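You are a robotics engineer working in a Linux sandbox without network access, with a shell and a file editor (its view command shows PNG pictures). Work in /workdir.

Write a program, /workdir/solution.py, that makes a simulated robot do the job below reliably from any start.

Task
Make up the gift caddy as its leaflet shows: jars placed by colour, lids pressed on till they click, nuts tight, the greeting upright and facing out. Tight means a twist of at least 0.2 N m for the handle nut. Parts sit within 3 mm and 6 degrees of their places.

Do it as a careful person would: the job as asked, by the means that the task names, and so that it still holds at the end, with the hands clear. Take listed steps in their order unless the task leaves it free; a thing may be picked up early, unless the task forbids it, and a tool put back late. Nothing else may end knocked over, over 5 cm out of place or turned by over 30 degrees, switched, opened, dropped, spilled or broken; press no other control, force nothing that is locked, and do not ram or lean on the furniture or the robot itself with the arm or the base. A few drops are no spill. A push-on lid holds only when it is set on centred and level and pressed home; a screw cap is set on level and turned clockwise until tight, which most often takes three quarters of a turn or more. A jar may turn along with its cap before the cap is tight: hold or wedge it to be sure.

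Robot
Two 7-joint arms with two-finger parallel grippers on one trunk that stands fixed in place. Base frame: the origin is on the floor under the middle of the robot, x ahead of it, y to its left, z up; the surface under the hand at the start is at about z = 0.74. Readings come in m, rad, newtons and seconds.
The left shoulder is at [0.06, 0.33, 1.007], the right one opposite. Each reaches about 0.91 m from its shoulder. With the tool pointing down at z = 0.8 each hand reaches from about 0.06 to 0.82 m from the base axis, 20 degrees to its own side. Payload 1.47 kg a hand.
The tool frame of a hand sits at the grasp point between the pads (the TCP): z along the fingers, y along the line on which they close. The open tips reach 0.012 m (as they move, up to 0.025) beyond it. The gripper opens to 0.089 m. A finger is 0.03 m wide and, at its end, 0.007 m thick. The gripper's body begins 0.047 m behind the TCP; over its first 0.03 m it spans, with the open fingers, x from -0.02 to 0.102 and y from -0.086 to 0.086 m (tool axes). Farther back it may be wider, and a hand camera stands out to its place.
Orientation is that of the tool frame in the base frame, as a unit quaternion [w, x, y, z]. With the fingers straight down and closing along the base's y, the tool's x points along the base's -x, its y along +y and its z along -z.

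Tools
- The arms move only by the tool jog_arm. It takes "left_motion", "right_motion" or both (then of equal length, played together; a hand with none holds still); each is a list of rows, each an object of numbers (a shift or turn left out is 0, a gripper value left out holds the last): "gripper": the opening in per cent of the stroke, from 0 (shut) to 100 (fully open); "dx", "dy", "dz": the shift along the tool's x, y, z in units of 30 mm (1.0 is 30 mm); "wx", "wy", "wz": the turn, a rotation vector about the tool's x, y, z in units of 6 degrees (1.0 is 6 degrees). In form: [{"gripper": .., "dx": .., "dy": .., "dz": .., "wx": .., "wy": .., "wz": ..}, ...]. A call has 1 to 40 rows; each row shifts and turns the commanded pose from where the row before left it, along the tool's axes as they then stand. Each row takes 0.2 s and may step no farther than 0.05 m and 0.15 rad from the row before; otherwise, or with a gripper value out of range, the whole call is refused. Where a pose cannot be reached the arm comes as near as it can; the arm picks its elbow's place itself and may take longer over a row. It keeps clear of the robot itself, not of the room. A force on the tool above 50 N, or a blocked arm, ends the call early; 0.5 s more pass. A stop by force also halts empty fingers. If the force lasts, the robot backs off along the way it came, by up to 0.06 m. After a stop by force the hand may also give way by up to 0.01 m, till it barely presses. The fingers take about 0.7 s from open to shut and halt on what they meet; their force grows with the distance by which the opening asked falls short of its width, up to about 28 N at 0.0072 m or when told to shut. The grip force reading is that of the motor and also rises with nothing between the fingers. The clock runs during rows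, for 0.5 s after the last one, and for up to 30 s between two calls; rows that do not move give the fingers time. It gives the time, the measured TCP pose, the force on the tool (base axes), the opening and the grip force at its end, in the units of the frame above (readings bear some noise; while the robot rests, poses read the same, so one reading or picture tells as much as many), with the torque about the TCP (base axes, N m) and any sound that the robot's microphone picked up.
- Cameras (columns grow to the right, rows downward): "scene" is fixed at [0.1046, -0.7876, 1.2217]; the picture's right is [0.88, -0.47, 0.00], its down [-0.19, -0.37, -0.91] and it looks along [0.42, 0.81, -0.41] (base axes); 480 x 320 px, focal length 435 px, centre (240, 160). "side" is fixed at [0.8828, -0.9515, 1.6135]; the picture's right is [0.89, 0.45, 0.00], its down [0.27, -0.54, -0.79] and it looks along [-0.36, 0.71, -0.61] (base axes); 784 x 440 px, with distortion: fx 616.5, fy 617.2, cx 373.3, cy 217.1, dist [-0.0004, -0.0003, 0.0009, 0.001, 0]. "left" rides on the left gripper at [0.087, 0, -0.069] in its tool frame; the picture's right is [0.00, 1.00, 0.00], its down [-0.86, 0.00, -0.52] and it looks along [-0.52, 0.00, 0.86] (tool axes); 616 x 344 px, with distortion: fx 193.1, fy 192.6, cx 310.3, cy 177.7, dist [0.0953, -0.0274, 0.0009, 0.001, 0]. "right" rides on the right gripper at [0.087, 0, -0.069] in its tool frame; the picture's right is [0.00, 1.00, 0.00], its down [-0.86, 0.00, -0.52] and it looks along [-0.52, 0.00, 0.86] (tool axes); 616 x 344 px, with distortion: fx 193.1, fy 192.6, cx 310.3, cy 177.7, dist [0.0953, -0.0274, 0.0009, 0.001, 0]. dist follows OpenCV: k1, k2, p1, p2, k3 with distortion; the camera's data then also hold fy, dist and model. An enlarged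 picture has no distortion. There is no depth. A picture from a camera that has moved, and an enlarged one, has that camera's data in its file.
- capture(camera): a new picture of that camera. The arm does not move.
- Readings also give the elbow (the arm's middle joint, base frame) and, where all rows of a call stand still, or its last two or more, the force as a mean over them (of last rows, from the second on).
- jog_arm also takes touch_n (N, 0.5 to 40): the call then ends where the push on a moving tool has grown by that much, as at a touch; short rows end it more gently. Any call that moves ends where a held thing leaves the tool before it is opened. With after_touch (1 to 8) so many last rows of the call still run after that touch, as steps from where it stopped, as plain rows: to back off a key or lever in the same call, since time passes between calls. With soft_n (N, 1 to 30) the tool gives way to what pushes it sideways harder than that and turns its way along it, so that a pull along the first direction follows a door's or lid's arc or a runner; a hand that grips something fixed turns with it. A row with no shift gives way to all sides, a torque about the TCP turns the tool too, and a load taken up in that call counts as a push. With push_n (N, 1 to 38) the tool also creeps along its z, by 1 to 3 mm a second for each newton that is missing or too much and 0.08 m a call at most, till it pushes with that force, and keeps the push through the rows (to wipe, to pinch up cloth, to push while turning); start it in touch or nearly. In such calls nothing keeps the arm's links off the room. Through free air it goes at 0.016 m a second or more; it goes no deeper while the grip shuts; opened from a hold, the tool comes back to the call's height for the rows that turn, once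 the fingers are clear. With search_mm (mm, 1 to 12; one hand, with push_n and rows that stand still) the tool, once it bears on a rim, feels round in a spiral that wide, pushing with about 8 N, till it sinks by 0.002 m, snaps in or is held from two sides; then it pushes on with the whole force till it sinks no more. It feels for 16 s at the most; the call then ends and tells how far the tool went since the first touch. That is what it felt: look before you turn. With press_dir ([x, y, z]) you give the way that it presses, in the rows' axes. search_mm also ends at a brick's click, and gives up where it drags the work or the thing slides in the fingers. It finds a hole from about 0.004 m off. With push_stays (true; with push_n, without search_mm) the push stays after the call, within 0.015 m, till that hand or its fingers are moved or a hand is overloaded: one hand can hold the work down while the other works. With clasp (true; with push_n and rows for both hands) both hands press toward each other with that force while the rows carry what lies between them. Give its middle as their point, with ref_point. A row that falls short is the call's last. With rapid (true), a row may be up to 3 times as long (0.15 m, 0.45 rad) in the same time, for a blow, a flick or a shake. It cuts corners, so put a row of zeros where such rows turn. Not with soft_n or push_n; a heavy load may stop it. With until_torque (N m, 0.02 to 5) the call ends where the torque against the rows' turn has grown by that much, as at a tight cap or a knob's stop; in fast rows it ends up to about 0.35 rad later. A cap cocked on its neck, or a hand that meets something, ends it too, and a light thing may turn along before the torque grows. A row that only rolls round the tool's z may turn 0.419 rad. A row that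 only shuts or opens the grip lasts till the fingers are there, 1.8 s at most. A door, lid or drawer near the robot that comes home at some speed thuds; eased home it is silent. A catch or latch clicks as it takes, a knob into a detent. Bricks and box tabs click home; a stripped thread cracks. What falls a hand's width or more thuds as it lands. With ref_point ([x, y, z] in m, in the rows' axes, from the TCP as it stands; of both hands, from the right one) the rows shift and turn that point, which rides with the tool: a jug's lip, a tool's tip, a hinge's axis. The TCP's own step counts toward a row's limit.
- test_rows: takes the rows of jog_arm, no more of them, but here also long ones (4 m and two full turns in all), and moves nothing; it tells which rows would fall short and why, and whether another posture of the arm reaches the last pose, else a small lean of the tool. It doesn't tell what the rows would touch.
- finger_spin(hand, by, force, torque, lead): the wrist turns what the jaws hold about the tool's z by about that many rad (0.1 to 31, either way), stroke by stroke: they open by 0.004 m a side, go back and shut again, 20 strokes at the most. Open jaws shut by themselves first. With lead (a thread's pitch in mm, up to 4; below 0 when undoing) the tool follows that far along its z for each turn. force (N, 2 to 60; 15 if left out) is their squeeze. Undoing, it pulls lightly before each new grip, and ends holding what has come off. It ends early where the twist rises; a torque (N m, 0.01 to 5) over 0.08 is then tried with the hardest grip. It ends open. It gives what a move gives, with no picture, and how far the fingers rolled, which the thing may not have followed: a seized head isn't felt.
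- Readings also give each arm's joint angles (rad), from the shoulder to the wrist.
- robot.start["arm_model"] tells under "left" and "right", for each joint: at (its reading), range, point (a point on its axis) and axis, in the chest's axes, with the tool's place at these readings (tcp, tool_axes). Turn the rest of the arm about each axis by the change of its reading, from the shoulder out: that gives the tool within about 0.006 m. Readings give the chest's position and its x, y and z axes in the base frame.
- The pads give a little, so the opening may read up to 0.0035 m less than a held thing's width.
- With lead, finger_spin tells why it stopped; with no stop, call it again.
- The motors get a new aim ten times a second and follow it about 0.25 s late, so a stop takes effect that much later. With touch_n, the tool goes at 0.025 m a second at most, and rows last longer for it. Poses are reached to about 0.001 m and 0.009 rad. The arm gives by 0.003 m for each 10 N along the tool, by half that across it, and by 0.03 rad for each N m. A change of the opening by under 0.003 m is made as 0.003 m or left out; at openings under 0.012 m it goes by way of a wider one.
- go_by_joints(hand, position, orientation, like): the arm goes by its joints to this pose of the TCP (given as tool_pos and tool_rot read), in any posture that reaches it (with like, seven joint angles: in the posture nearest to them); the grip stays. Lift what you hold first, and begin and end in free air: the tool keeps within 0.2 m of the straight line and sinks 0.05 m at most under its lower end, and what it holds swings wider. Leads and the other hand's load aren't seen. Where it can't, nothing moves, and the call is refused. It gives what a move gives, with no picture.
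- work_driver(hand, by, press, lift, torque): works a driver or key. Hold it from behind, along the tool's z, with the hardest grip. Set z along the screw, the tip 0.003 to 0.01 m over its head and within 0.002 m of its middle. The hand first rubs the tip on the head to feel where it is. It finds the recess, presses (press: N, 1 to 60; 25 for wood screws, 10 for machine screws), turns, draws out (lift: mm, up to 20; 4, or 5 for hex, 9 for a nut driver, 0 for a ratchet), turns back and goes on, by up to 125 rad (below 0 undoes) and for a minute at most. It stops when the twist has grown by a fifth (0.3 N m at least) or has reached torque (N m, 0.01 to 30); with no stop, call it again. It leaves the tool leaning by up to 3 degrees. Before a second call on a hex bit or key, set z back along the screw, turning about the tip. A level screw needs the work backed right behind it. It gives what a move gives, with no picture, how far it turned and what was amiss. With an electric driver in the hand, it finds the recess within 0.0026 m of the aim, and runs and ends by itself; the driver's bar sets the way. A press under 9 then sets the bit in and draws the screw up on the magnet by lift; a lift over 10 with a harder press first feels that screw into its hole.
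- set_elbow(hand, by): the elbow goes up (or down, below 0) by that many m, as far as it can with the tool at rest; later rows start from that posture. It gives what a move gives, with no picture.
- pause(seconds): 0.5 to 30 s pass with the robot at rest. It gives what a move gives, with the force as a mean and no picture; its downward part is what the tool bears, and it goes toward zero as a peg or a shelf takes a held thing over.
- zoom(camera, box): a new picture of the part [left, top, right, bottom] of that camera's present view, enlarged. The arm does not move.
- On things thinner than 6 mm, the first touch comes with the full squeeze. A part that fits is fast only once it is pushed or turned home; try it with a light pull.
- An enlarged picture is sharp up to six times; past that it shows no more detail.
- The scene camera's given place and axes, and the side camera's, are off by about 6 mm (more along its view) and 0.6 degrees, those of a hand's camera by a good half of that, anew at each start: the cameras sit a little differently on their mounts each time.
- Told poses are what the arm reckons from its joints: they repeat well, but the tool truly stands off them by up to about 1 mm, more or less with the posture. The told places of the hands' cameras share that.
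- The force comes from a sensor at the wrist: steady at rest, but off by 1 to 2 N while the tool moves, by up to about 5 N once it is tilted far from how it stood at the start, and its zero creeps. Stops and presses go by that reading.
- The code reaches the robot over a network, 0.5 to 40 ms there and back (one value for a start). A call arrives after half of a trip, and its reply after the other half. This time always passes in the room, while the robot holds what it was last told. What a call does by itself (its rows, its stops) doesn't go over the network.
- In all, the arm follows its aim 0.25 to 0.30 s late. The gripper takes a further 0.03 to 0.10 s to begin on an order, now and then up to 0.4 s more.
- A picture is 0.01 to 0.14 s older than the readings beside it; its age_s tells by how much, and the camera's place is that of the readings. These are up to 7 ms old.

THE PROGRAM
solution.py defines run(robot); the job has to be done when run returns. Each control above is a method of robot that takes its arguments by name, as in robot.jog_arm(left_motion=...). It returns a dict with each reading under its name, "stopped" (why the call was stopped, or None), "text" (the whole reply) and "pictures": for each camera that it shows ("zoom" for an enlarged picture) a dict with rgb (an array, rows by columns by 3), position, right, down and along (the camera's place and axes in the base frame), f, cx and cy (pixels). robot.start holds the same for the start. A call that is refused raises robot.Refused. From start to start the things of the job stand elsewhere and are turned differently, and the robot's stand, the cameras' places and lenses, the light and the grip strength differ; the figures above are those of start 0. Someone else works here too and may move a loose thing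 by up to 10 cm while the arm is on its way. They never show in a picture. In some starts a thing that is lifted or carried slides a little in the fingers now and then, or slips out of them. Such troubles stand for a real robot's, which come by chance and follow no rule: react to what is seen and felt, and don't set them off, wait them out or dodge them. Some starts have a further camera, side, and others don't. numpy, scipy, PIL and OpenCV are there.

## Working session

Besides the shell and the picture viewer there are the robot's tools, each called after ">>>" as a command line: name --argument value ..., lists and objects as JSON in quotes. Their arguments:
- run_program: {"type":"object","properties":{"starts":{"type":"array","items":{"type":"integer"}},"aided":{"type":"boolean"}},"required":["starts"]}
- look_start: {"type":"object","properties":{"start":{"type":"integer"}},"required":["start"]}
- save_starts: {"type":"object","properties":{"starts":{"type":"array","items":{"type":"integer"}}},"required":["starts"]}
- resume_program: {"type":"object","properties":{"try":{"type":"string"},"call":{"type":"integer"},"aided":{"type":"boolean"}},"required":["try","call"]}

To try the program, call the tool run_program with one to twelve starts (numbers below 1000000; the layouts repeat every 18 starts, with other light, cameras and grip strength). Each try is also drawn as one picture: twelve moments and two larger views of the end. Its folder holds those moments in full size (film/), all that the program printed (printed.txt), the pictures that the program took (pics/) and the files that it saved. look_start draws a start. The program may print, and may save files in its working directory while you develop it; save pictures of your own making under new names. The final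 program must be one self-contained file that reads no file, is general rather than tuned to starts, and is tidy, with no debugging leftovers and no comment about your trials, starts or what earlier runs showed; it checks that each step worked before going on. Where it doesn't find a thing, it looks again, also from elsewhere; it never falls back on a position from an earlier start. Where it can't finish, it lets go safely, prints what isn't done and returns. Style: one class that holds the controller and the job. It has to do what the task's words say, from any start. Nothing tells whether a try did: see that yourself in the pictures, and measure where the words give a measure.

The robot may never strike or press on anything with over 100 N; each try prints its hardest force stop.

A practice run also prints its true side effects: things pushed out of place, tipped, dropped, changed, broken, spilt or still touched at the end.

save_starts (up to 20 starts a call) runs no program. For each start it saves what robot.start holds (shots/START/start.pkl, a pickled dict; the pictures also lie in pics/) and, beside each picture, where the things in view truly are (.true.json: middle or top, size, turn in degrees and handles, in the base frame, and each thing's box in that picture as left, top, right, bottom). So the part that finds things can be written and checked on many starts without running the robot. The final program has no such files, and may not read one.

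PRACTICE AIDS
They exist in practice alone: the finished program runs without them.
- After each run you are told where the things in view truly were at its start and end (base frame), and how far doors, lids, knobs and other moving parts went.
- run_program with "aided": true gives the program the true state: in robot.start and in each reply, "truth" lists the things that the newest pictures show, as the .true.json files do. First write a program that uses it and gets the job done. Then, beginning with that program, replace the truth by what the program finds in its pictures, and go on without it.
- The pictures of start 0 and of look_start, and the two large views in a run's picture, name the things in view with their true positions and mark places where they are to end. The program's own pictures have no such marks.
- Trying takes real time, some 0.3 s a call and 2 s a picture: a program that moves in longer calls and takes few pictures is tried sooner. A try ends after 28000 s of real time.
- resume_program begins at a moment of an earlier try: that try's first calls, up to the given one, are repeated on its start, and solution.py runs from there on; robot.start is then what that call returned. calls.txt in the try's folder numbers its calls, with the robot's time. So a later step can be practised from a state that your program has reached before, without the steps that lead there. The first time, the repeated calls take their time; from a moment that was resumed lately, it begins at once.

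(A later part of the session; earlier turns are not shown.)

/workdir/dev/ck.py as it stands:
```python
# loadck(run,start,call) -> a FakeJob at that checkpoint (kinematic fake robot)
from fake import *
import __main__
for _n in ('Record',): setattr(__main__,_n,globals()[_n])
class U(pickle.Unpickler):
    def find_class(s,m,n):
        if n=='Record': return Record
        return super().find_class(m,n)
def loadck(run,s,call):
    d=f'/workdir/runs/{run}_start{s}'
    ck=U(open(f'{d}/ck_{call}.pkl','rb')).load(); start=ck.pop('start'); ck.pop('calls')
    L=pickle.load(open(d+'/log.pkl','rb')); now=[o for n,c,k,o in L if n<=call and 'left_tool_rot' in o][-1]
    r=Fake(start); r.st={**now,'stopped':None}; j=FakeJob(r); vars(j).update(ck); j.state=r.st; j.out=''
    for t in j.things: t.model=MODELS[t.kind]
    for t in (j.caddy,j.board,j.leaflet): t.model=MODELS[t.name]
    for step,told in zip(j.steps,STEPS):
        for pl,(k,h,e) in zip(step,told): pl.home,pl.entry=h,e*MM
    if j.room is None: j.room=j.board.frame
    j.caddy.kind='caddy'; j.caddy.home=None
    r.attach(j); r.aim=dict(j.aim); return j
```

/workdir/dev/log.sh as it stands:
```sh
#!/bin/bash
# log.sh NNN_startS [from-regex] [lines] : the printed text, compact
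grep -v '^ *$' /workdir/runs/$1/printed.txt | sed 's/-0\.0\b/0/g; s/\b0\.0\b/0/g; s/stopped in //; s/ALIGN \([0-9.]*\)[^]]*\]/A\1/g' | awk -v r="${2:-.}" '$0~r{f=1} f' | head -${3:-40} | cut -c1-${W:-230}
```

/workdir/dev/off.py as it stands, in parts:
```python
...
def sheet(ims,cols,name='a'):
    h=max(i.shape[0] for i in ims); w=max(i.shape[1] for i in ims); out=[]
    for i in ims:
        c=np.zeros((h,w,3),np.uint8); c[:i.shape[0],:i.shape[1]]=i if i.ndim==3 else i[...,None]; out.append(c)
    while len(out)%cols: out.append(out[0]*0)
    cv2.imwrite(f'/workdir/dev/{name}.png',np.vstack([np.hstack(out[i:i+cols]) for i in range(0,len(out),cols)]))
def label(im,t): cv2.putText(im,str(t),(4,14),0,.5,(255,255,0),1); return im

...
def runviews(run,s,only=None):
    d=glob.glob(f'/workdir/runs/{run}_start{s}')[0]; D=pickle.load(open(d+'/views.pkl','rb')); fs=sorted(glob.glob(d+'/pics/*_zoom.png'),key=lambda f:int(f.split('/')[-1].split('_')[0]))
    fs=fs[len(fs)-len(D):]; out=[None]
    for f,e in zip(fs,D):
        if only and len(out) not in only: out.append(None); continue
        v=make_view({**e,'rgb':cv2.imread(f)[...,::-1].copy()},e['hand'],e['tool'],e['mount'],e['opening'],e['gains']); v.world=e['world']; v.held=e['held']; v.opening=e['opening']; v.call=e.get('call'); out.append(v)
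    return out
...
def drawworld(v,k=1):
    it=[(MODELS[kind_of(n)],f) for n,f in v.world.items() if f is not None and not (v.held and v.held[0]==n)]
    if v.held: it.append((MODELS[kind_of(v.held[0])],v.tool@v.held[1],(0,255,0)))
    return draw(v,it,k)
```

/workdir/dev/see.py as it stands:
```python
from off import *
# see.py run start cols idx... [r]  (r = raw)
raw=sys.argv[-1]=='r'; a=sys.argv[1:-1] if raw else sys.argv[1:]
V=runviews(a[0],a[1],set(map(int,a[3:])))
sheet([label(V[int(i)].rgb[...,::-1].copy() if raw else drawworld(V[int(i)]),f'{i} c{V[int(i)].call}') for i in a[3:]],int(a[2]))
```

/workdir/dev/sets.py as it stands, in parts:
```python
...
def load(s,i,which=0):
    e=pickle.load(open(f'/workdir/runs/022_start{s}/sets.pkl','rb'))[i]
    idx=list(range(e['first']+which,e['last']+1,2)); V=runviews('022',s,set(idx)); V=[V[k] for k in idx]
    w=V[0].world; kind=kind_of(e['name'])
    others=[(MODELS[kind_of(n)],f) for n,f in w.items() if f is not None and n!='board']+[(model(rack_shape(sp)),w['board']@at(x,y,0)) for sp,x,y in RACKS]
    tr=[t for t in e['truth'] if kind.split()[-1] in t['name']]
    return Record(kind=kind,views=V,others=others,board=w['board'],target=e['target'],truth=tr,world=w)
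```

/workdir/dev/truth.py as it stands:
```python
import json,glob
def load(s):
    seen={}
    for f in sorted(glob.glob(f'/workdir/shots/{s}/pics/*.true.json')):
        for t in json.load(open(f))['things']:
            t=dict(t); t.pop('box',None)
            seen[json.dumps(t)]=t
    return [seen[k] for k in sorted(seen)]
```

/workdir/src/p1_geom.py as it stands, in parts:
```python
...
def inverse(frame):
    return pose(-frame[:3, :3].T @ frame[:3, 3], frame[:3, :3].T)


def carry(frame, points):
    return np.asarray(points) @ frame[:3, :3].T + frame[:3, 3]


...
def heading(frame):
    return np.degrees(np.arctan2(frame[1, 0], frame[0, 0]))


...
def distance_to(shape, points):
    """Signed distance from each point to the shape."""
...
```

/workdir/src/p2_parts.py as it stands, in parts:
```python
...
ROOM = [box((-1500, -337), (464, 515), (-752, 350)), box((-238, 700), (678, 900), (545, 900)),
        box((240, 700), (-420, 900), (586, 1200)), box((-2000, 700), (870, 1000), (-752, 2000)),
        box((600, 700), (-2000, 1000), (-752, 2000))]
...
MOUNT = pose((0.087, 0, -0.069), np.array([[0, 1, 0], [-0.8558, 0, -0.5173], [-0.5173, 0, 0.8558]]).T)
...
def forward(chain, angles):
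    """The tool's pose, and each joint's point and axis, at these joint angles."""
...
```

```bash
cd /workdir; W=190 dev/log.sh 037_start109 'STUDY lid 14' 3; W=190 dev/log.sh 037_start109 'CK 506 PLAN' 14; echo; W=190 dev/log.sh 037_start109 'CK 633 PLAN' 22; echo; W=190 dev/log.sh 037_start110 'FOUND lid 14' 5;  W=190 dev/log.sh 037_start110 'CK 560 PLAN' 18; cat dev/off.py
```

```text
STUDY lid 14 [0.1 0 1.3 0.7 0.6 -0.1]
CK 345 [133] [134] [135] [136] TRACK 0.88 [0.2 0.5 -0.1 0 0 0] CONFIRM yellow jar 3 0.7 [0.5 -0.1 0 0 0 0]
CONFIRM yellow jar 4 0.69 [0 -0.3 0 0 0 0]
CK 506 PLAN 849.5 lid 14 left 180 1.7
[191] CONFIRM lid 14 0.63 [-1.1 2.0 0 0 0 -2.3]
[192] CONFIRM lid 14 0.44 [-0.5 1.2 0 0 0 0.1]
Setback: the lid is not where it was
 @work>advance>fetch>come_down
[193] [194] MOVED [0.91 0.66 0.7  0.6  0.61 0.62 0.65 0.72]
BOARD 0.91 0.91 [-1.1 0.6 0 0 0 0]
[195] [196] [197] [198] [199] [200] CONFIRM lid 14 0.69 [0.4 -2.1 0 0 0 -3.2]
CK 540 [201] [202] [203] [204] TRACK 0.87 [-0.4 -0.2 0.2 0 0 0] CONFIRM orange jar 8 0.66 [-0.2 -0.1 0 0 0 0]
CK 551 PLAN 936.2 lid 14 left 180 1.9
[205] CONFIRM lid 14 0.63 [-0.4 2.2 0 0 0 -1.4]
[206] CONFIRM lid 14 0.44 [-0.4 0.9 0 0 0 1.7]
Setback: the lid is not where it was
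 @work>advance>fetch>come_down

CK 633 PLAN 1096.7 lid 14 left 170 2.6
[233] CONFIRM lid 14 0.59 [-0.2 1.4 0 0 0 0]
[234] CONFIRM lid 14 0.52 [0.5 1.3 0 0 0 1.6]
GRIP left lid 14 0 [0 0 0 0 0 0]
Setback: the fingers missed the lid
 @work>advance>fetch>grip
[235] [236] MOVED [0.86 0.69 0.56 0.62 0.59 0.62 0.6  0.59]
BOARD 0.88 0.86 [0.5 1.5 0 0 0 -0.2]
[237] [238] [239] [240] [241] [242] CONFIRM lid 14 0.22 [-3.5 -3.2 0 0 0 0]
  LOC lid 0.85 0.98 1.3 1691 [475.8 542.5 754. ] 19 False
  LOC lid 0.64 0.97 2.0 1634 [476.1 542.3 752.4] 163 False
  LOC lid 0.65 0.98 0.8 1659 [475.8 542.5 753.2] 165 False
  LOC lid 0.85 0.98 1.3 1691 [475.8 542.5 754. ] 19 False
  LOC lid 0.21 0.68 1.5 1680 [488.4 551.4 761.1] 22 False
  LOC lid 0.18 0.66 0.7 1680 [489.1 551.7 759.7] 154 False
FOUND lid 14 (array([476., 543., 754.]), 19)
CK 667 [243] [244] [245] [246]   LOC lid 0.88 0.97 0.7 1098 [476.1 542.6 755.7] 18 False
  LOC lid 0.58 0.97 0.5 1071 [476.3 542.4 754.8] 163 False
STUDY lid 14 [0.2 0.2 1.6 0.9 0.5 0.1]
CK 676 [247] [248] [249] [250] TRACK 0.87 [0.1 -0.4 0.1 0 0 0] CONFIRM orange jar 8 0.69 [0 -0.3 0 0 0 0]
CK 686 PLAN 1205.6 lid 14 left 180 2.6
[251] CONFIRM lid 14 0.51 [0.3 0.1 0 0 0 0.4]

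FOUND lid 14 (array([340., 490., 756.]), 23)
CK 400 [152] [153] [154] [155]   LOC lid 0.85 0.97 0.7 1098 [339.9 490.  757.6] 23 False
  LOC lid 0.62 0.97 0.2 1072 [340.1 489.7 756.8] 158 False
STUDY lid 14 [0.1 0.2 1.6 0.4 0.3 0]
CK 410 [156] [157] [158] [159] TRACK 0.88 [-0.3 0.5 0.8 0 0 0] CONFIRM yellow jar 3 0.68 [0.3 0.4 0 0 0 0]
CK 560 PLAN 988.6 lid 14 left 180 1.4
[210] CONFIRM lid 14 0.58 [-3.1 3.4 0 0 0 0]
[211] CONFIRM lid 14 0.37 [-0.7 0.4 0 0 0 -0.5]
Setback: the lid is not where it was
 @work>advance>fetch>come_down
[212] [213] MOVED [0.86 0.63 0.59 0.6  0.51 0.52 0.48 0.53]
BOARD 0.86 0.86 [-0.4 0.6 0 0 0 0.2]
[214] [215] [216] [217] [218] [219] CONFIRM lid 14 0.42 [1.5 -2.7 0 0 0 -2.1]
  LOC lid 0.86 0.98 1.2 1733 [339.6 489.9 755.9] 23 False
  LOC lid 0.64 0.97 2.0 1693 [339.9 489.5 754.3] 158 False
  LOC lid 0.86 0.98 1.2 1732 [339.6 489.8 755.9] 23 False
  LOC lid 0.65 0.97 2.0 1692 [339.9 489.5 754.3] 158 False
FOUND lid 14 (array([340., 490., 756.]), 23)
CK 600 [220] [221] [222] [223]   LOC lid 0.86 0.98 0.8 1098 [339.7 490.1 757.7] 23 False
  LOC lid 0.6 0.98 0.7 1072 [340.  489.8 756.9] 158 False
STUDY lid 14 [0.1 0.3 1.7 0.5 0.2 0]
CK 610 [224] [225] [226] [227] TRACK 0.88 [-0.2 -0.3 0.5 0 0 -0.1] CONFIRM orange jar 8 0.71 [-0.3 0.2 0 0 0 0]
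CK 619 PLAN 1105.5 lid 14 left 180 1.8
import glob,pickle,sys,json,time
sys.path.insert(0,'/workdir/dev')
import truth as _t
for _f in sorted(glob.glob('/workdir/src/p[1-4]*.py')): exec(compile(open(_f).read(),_f,'exec'))
import os; _t2='/tmp/job%d.py'%os.getpid(); open(_t2,'w').write(''.join(open(_f).read() for _f in sorted(glob.glob('/workdir/src/p[5-9]*.py'))))
exec(compile(open(_t2).read(),_t2,'exec'))
def show(a,b): return str(np.r_[(a[:3, 3] - b[:3, 3]) * 1e3, np.degrees(turn_vector(a @ inverse(b)))].round(1).tolist()).replace(',', '')
def rundir(s): return [d for d in sorted(glob.glob(f'/workdir/runs/*_start{s}')) if d.split('/')[-1][:3] in('009','010','011')][-1]
def views(s,tags=None,hand=None,mounts=None):
    out=[]; D=pickle.load(open(rundir(s)+'/views.pkl','rb')); G={d['hand']:white_balance(d['rgb']) for d in D if d['tag']=='wide'}
    for d in D:
        if (tags and d['tag'] not in tags) or (hand and d['hand']!=hand): continue
        v=make_view(d,d['hand'],d['tool'],mounts[d['hand']] if mounts else MOUNT,d['opening'],G[d['hand']]); v.tag=d['tag']; v.hand=d['hand']; out.append(v)
    return out
truth=_t.load
def draw(v,items,k=1,img=None):
    im=cv2.resize((v.rgb if img is None else img)[...,::-1].copy(),None,fx=k,fy=k,interpolation=cv2.INTER_CUBIC)
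    for it in items:
        m,fr=it[:2]; col=it[2] if len(it)>2 else (255,255,0)
        p,_=visible_edges(m,fr,v,[])
        for q in (project(v,carry(inverse(v.camera)@fr,p))+.5)*k-.5: im[min(int(round(q[1])),im.shape[0]-1),min(int(round(q[0])),im.shape[1]-1)]=col
    return im
def sheet(ims,cols,name='a'):
    h=max(i.shape[0] for i in ims); w=max(i.shape[1] for i in ims); out=[]
    for i in ims:
        c=np.zeros((h,w,3),np.uint8); c[:i.shape[0],:i.shape[1]]=i if i.ndim==3 else i[...,None]; out.append(c)
    while len(out)%cols: out.append(out[0]*0)
    cv2.imwrite(f'/workdir/dev/{name}.png',np.vstack([np.hstack(out[i:i+cols]) for i in range(0,len(out),cols)]))
def label(im,t): cv2.putText(im,str(t),(4,14),0,.5,(255,255,0),1); return im

def true_caddy(s):
    t=[t for t in truth(s) if 'caddy' in t['name']][0]
    return pose(np.array(t['centre'])-[0,0,.073])@spin(2,t['yaw']+90)@pose((.0045,0,0))
def err(a,b):
    d=inverse(b)@a; return np.r_[(a[:3,3]-b[:3,3])*1e3,np.degrees(turn_vector(d))].round(1)
np.set_printoptions(suppress=True,linewidth=200)
def runviews(run,s,only=None):
    d=glob.glob(f'/workdir/runs/{run}_start{s}')[0]; D=pickle.load(open(d+'/views.pkl','rb')); fs=sorted(glob.glob(d+'/pics/*_zoom.png'),key=lambda f:int(f.split('/')[-1].split('_')[0]))
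    fs=fs[len(fs)-len(D):]; out=[None]
    for f,e in zip(fs,D):
        if only and len(out) not in only: out.append(None); continue
        v=make_view({**e,'rgb':cv2.imread(f)[...,::-1].copy()},e['hand'],e['tool'],e['mount'],e['opening'],e['gains']); v.world=e['world']; v.held=e['held']; v.opening=e['opening']; v.call=e.get('call'); out.append(v)
    return out
def kind_of(n): return n if n in MODELS else n.rsplit(' ',1)[0]
def drawworld(v,k=1):
    it=[(MODELS[kind_of(n)],f) for n,f in v.world.items() if f is not None and not (v.held and v.held[0]==n)]
    if v.held: it.append((MODELS[kind_of(v.held[0])],v.tool@v.held[1],(0,255,0)))
    return draw(v,it,k)
```

```bash
cd /workdir; cat > dev/t2.py <<'E'
from off import *
ims=[]
for s,idx in ((110,(207,210,211,220,221,223)),(109,(191,192,243))):
    V=runviews('037',s,set(idx))
    for i in idx:
        v=V[i]; ims.append(label(drawworld(v),f'{s} {i} f{v.f:.0f}'))
sheet(ims,3)
E
python3 dev/t2.py
```

```text
(no output)
```

View /workdir/dev/a.png

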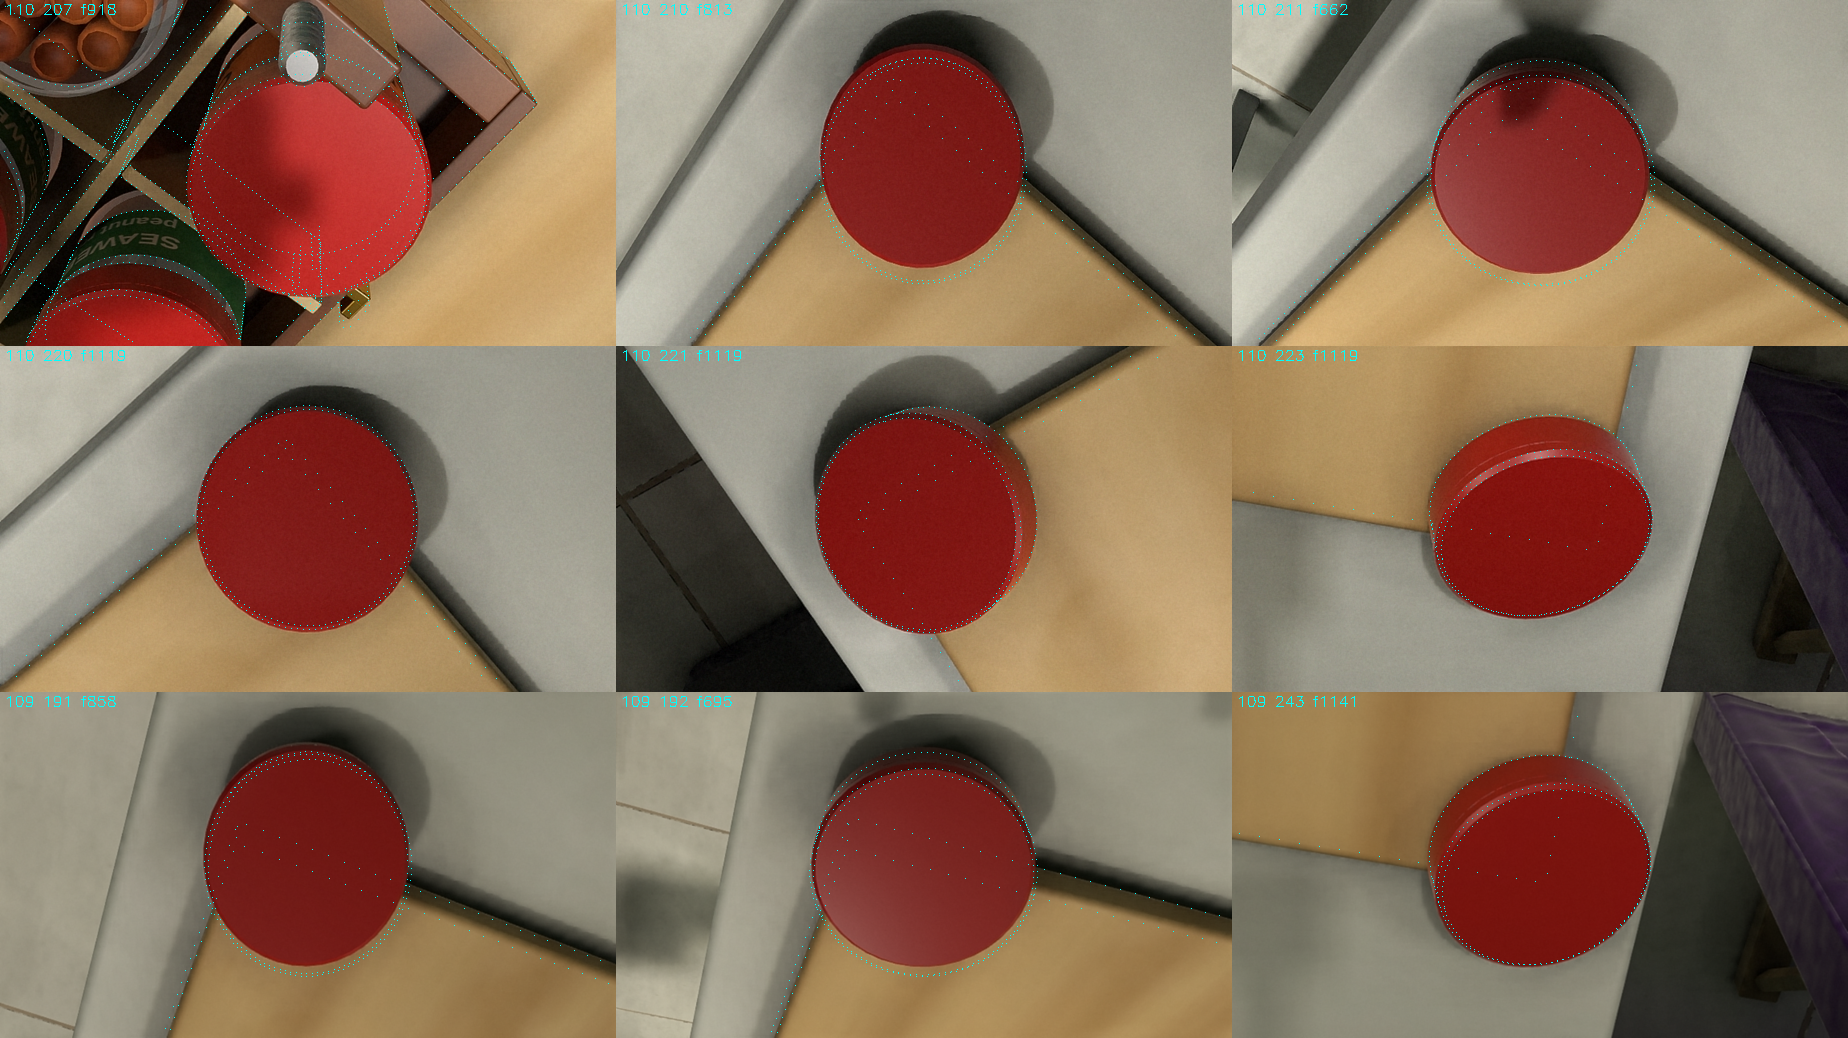

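```bash
cd /workdir; grep -n -A3 "was blocked" runs/037_start110/printed.txt | cut -c1-260 | head -12; python3 - <<'E'
import pickle
L=pickle.load(open('/workdir/runs/037_start110/log.pkl','rb'))
for n,name,k,o in L:
    if 'blocked' in (o.get('stopped') or ''): print(n)
E
grep -B1 -A1 "no free way" runs/037_start110/printed.txt | cut -c1-200 | head; W=200 dev/log.sh 037_start112 'CK 68 PLAN' 30; ls runs/037_start112/ck*
```

```text
276:Setback: stopped in row 3 (left hand): the arm was blocked (forearm on something outside); the commanded pose is now the measured one
277- @work>recover>check_board>overview>travel>move
278:Setback: stopped in row 3 (left hand): the arm was blocked (forearm on something outside); the commanded pose is now the measured one
279- @work>recover>check_board>overview>travel>move
280-[318] [319] MOVED [0.89 0.58 0.61 0.6  0.51 0.54 0.5  0.48]
281-BOARD 0.87 0.89 [-0.2 1.0 0.0 -0.0 0.0 0.2]
896
897
898
899
900
CK 674 PLAN 1213.9 lid 14 left 170 1.8
Setback: no free way for the left hand
 @work>advance>fetch>come_down>travel
--
CK 1059 PLAN 1970.5 lid 14 left 170 3.3
Setback: no free way for the left hand
 @work>advance>fetch>come_down>travel
--
CK 1329 PLAN 2499.2 lid 14 left 170 4.0
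Setback: no free way for the left hand
[13] [14] [15] [16] READ [ 1.7 -1.9] CK 68 PLAN 139.0 short divider 1 right 180 0.2
[17] CONFIRM short divider 1 0.97 [0 0.3 0 0 0 0]
[18] CONFIRM short divider 1 0.96 [0.2 0 0 0 0 0.1]
GRIP right short divider 1 4.0 [0.1 0.2 0 -0.1 0.1 -0.1]
CK 79 LEG 172.8 right place
Setback: the short divider slipped out
 @work>advance>deliver>insert>travel>move>jog>call
[19] [20] MOVED [0.79 0.64 0.6  0.56 0.54 0.51 0.51 0.57]
BOARD 0.75 0.79 [0.5 -1.4 0 0 0 0.1]
[21] [22] [23] [24] [25] [26] CONFIRM short divider 0 0.9 [-0.5 0 0 0 0 -0.1]
CONFIRM long divider 2 0.9 [0.1 0.2 0 0 0 0]
  LOC short divider 0.87 1 1.1 2196 [ 539.  -219.6  759.5] 112 False
  LOC short divider 0.8 1 1.1 2236 [ 539.  -219.6  759.5] 68 False
  LOC short divider 0.87 1 1.1 2196 [ 539.  -219.6  759.5] 112 False
  LOC short divider 0.81 1 1.1 2236 [ 539.  -219.6  759.5] 68 False
FOUND short divider 1 (array([ 539., -220.,  760.]), 112)
CK 111 [27] [28] [29] [30]   LOC short divider 0.92 1 0.9 1480 [ 539.2 -219.7  759.7] 112 False
  LOC short divider 0.83 1 0.9 1501 [ 539.2 -219.7  759.7] 68 False
STUDY short divider 1 [0.1 -0.1 0.2 0.1 0 0]
CK 121 PLAN 264.6 short divider 0 right 180 0.2
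[31] CONFIRM short divider 0 0.94 [-0.1 -0.3 0 0 0 0]
[32] CONFIRM short divider 0 0.95 [0.1 0.3 0 0 0 0]
GRIP right short divider 0 4.0 [-0.3 0 0.1 -0.1 -0.1 0.1]
CK 128 LEG 280.4 right place
[33] [34] TRACK 0.92 [-0.4 -0.2 -0.4 0 0 0] [35] [36] A0.79 HELD 0.91 [0 0.3 0.6 -0.2 -0.1 0.1] ARRIVE [-0.1 -0.2 0.4 -0.1 0 0] LOWER row 19  [0.4 0.4 0.5 -0.1 0 0.1] [0.2, -0.2, 0.3]
[37] [38] TRACK 0.89 [0.1 0.2 0.4 0 0 0] [39] [40] A0.83 CONFIRM short divider 0 0.97 [-0.2 -0.4 0.6 -0.6 -0.1 0]
CK 142 DONE short divider 0 [0.3 0.4] [0.2 -0.2 0.3 -0.6 -0.1 0]
CK 142 Setback: the short divider cannot be taken
 @work>advance
[41] [42] MOVED [0.8  0.58 0.58 0.54 0.5  0.54 0.55 0.51]
runs/037_start112/ck_111.pkl
runs/037_start112/ck_121.pkl
runs/037_start112/ck_128.pkl
runs/037_start112/ck_142.pkl
runs/037_start112/ck_166.pkl
runs/037_start112/ck_186.pkl
runs/037_start112/ck_206.pkl
runs/037_start112/ck_68.pkl
runs/037_start112/ck_79.pkl
```

```bash
cd /workdir; python3 - <<'E'
import pickle,numpy as np
np.set_printoptions(suppress=True,linewidth=200)
L=pickle.load(open('/workdir/runs/037_start110/log.pkl','rb'))
for n,name,k,o in L:
    if 890<=n<=903 and name!='zoom': print(n,name[:3],o['left_tool_pos'],np.round(o['left_tool_rot'],2),np.round(o['left_joint angles'],2),o['left_elbow'],o['left_wrist_force'],(o['stopped'] or '')[:50])
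E
python3 dev/see.py 037 112 2 27 28 29 30
```

```text
890 jog [0.5248, 0.1183, 0.98] [-0.06  0.76  0.64  0.07] [ 0.5   0.17  0.    1.79 -0.18  1.24  1.96] [0.149, 0.281, 1.287] [-0.7, -0.6, 0.2] 
891 jog [0.3284, 0.504, 0.9441] [ 0.26  0.47  0.84 -0.12] [-0.1  -0.55 -0.76  2.57  0.22  1.08  1.23] [-0.064, 0.3529, 1.2762] [-1.0, -0.7, 0.5] 
892 go_ [0.3287, 0.5053, 0.944] [ 0.26  0.47  0.84 -0.12] [-0.95 -0.38  0.01  2.54  0.58  1.24  0.91] [0.026, 0.2812, 1.2991] [-1.1, -0.9, 0.5] 
894 jog [0.3257, 0.5093, 0.849] [ 0.26  0.47  0.84 -0.11] [-0.92 -0.18  0.    2.64  0.69  0.96  0.73] [0.061, 0.3309, 1.3052] [-0.9, -0.7, 0.7] 
896 jog [0.3213, 0.5111, 0.8824] [ 0.26  0.47  0.84 -0.12] [-0.93 -0.26 -0.02  2.61  0.62  1.07  0.79] [0.0458, 0.312, 1.304] [-1.1, -0.4, 0.2] stopped in row 8 (left hand): the arm was blocked;
897 jog [0.3197, 0.5083, 0.8831] [ 0.26  0.47  0.84 -0.12] [-0.93 -0.26 -0.02  2.62  0.62  1.08  0.8 ] [0.044, 0.3099, 1.3039] [-1.1, -0.6, 0.3] stopped in row 3 (left hand): the arm was blocked 
898 jog [0.3184, 0.505, 0.8847] [ 0.26  0.47  0.84 -0.13] [-0.93 -0.27 -0.02  2.62  0.61  1.1   0.8 ] [0.0429, 0.3079, 1.303] [-0.9, -0.6, 0.2] stopped in row 3 (left hand): the arm was blocked 
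899 jog [0.3188, 0.5058, 0.8949] [ 0.26  0.47  0.84 -0.12] [-0.93 -0.29 -0.02  2.61  0.6   1.12  0.82] [0.0392, 0.3029, 1.3031] [-0.8, -0.7, 0.5] stopped in row 3 (left hand): the arm was blocked 
900 jog [0.3176, 0.5042, 0.8981] [ 0.25  0.47  0.84 -0.13] [-0.93 -0.3  -0.02  2.6   0.59  1.14  0.83] [0.0379, 0.3021, 1.302] [-1.1, -0.6, 0.3] stopped in row 3 (left hand): the arm was blocked;
901 jog [0.3487, 0.4193, 0.9596] [0.12 0.86 0.5  0.06] [-0.65 -0.72  0.17  2.71  0.4   1.06  0.35] [-0.0578, 0.2301, 1.2612] [-1.2, -0.2, 0.3] 
902 go_ [0.3496, 0.4184, 0.9602] [0.12 0.86 0.49 0.06] [-0.45 -0.71  0.    2.71  0.27  1.02  0.47] [-0.0771, 0.2642, 1.2629] [-0.9, -0.6, 0.6] 
903 jog [0.4312, 0.3189, 1.0658] [-0.    0.96  0.    0.27] [-0.11 -0.8   0.12  2.62  0.12  0.78 -0.06] [-0.112, 0.3048, 1.2489] [-0.7, -0.5, 0.1] 
```

View /workdir/dev/a.png

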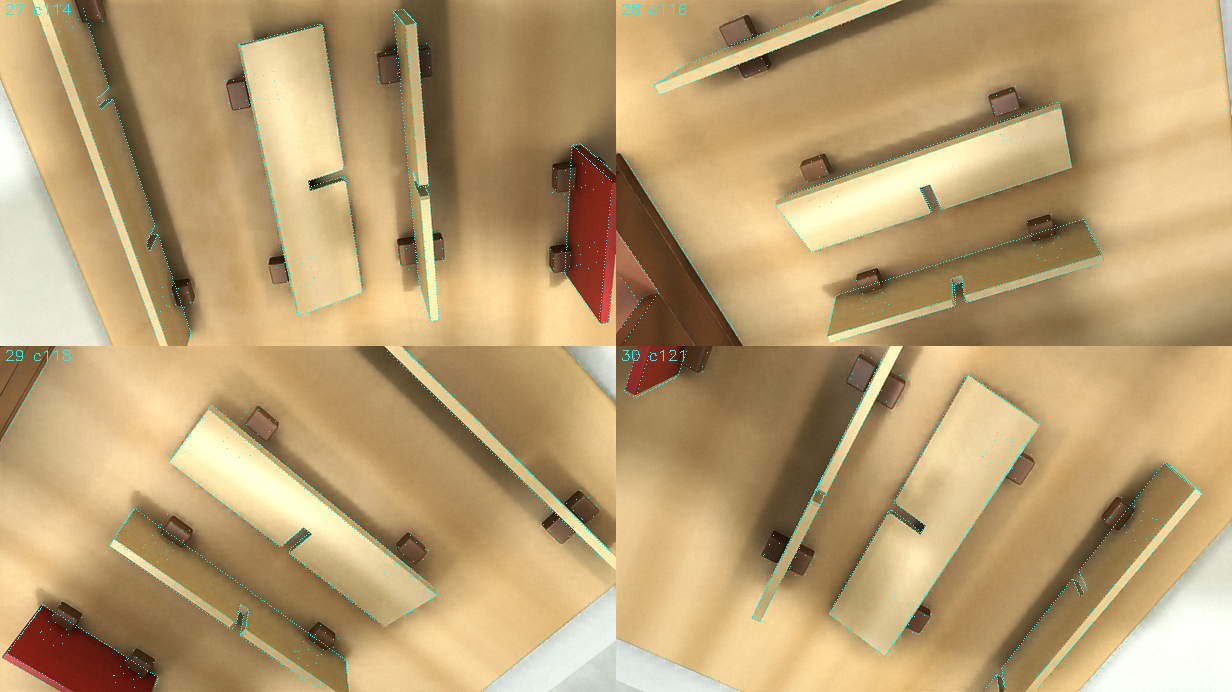

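```bash
cd /workdir; cat > dev/t2.py <<'E'
from ck import *
import builtins
P=builtins.print
j=loadck('037',110,889); ch=j.chains['left']; P(j.room[:3,3],heading(j.room))
for q in ([-0.93,-0.26,-0.02,2.61,0.62,1.07,0.79],[-0.93,-0.3,-0.02,2.6,0.59,1.14,0.83],[-0.92,-0.18,0,2.64,0.69,0.96,0.73],[-0.95,-0.38,0.01,2.54,0.58,1.24,0.91]):
    tool,pts,axes=forward(ch,np.array(q)); sh,el,wr,fl=pts[[1,3,5,6]]
    spots=[(sh+el)/2,el,(el+wr)/2,wr,fl,tool[:3,3],(tool@MOUNT)[:3,3]]
    P(distance_to(ROOM,carry(inverse(j.room),spots)).round(3), 'line',distance_to(ROOM,carry(inverse(j.room),np.linspace(wr,el,9))).round(3))
    a=axes[4]*np.sign(axes[4]@(el-wr))
    P('  axis',distance_to(ROOM,carry(inverse(j.room),wr+a*np.linspace(0,.34,9)[:,None])).round(3), wr.round(3), a.round(2), axes[5].round(2))
# all blocked stops in all runs
for d in sorted(glob.glob('/workdir/runs/*/log.pkl')):
    try: L=pickle.load(open(d,'rb'))
    except Exception: continue
    b=[(e[0],e[-1]['stopped'][:90]) for e in L if isinstance(e[-1],dict) and 'blocked' in (e[-1].get('stopped') or '')]
    if b: P(d[14:-8],len(b),b[0])
E
python3 dev/t2.py
```

```text
[0.49452761 0.1186358  0.75199928] 0.07104389902085448
[0.267 0.338 0.185 0.07  0.116 0.178 0.105] line [0.07  0.082 0.111 0.147 0.185 0.223 0.261 0.3   0.338]
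  axis [0.07  0.083 0.112 0.147 0.186 0.224 0.263 0.301 0.34 ] [0.219 0.553 1.118] [-0.42 -0.58  0.7 ] [-0.9   0.14 -0.42]
[0.271 0.345 0.194 0.074 0.116 0.178 0.103] line [0.074 0.089 0.119 0.156 0.194 0.231 0.269 0.307 0.345]
  axis [0.074 0.091 0.122 0.158 0.196 0.234 0.273 0.311 0.349] [0.217 0.551 1.132] [-0.44 -0.6   0.67] [-0.89  0.18 -0.42]
[0.258 0.324 0.171 0.077 0.12  0.183 0.109] line [0.077 0.079 0.1   0.133 0.171 0.209 0.247 0.285 0.324]
  axis [0.077 0.078 0.099 0.13  0.167 0.205 0.244 0.283 0.322] [0.227 0.549 1.087] [-0.38 -0.5   0.78] [-0.91  0.07 -0.4 ]
[0.281 0.359 0.215 0.1   0.124 0.188 0.111] line [0.1   0.117 0.145 0.179 0.215 0.251 0.287 0.323 0.359]
  axis [0.1   0.121 0.151 0.186 0.223 0.26  0.297 0.334 0.37 ] [0.218 0.546 1.172] [-0.49 -0.67  0.56] [-0.86  0.25 -0.45]
019_start23 3 (389, 'stopped in row 34 (left hand): the arm was blocked (forearm on something outside); the com')
019_start24 2 (239, 'stopped in row 11 (left hand): the arm was blocked (forearm on something outside); the com')
019_start29 2 (282, 'stopped in row 11 (left hand): the arm was blocked (forearm on something outside); the com')
036_start42 1 (1076, 'stopped in row 14 (right hand): the arm was blocked (hand on something outside); the comma')
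036_start47 1 (893, 'stopped in row 14 (right hand): the arm was blocked (hand on something outside); the comma')
037_start110 5 (896, 'stopped in row 8 (left hand): the arm was blocked; the commanded pose is now the measured ')
```

```bash
cd /workdir; ls; wc -l src/*; cat dev/build.sh
```

```text
dev
old
pics
runs
shots
solution.py
src
start0
   203 src/p1_geom.py
   388 src/p2_parts.py
   209 src/p3_fit.py
   457 src/p4_find.py
   338 src/p5_control.py
   289 src/p6_look.py
   244 src/p7_plan.py
   387 src/p8_steps.py
     4 src/p9_run.py
  2519 total
#!/bin/bash
# build.sh [devfile...] : solution.py = src/p*.py (+ dev tails); without tails the "# DEV" lines are stripped
cd /workdir
if [ $# = 0 ]; then cat src/p*.py | grep -v '# DEV' > solution.py; else cat src/p*.py > solution.py; fi
for f in "$@"; do cat dev/$f >> solution.py; done; python3 -m py_compile solution.py && rm -rf __pycache__
```

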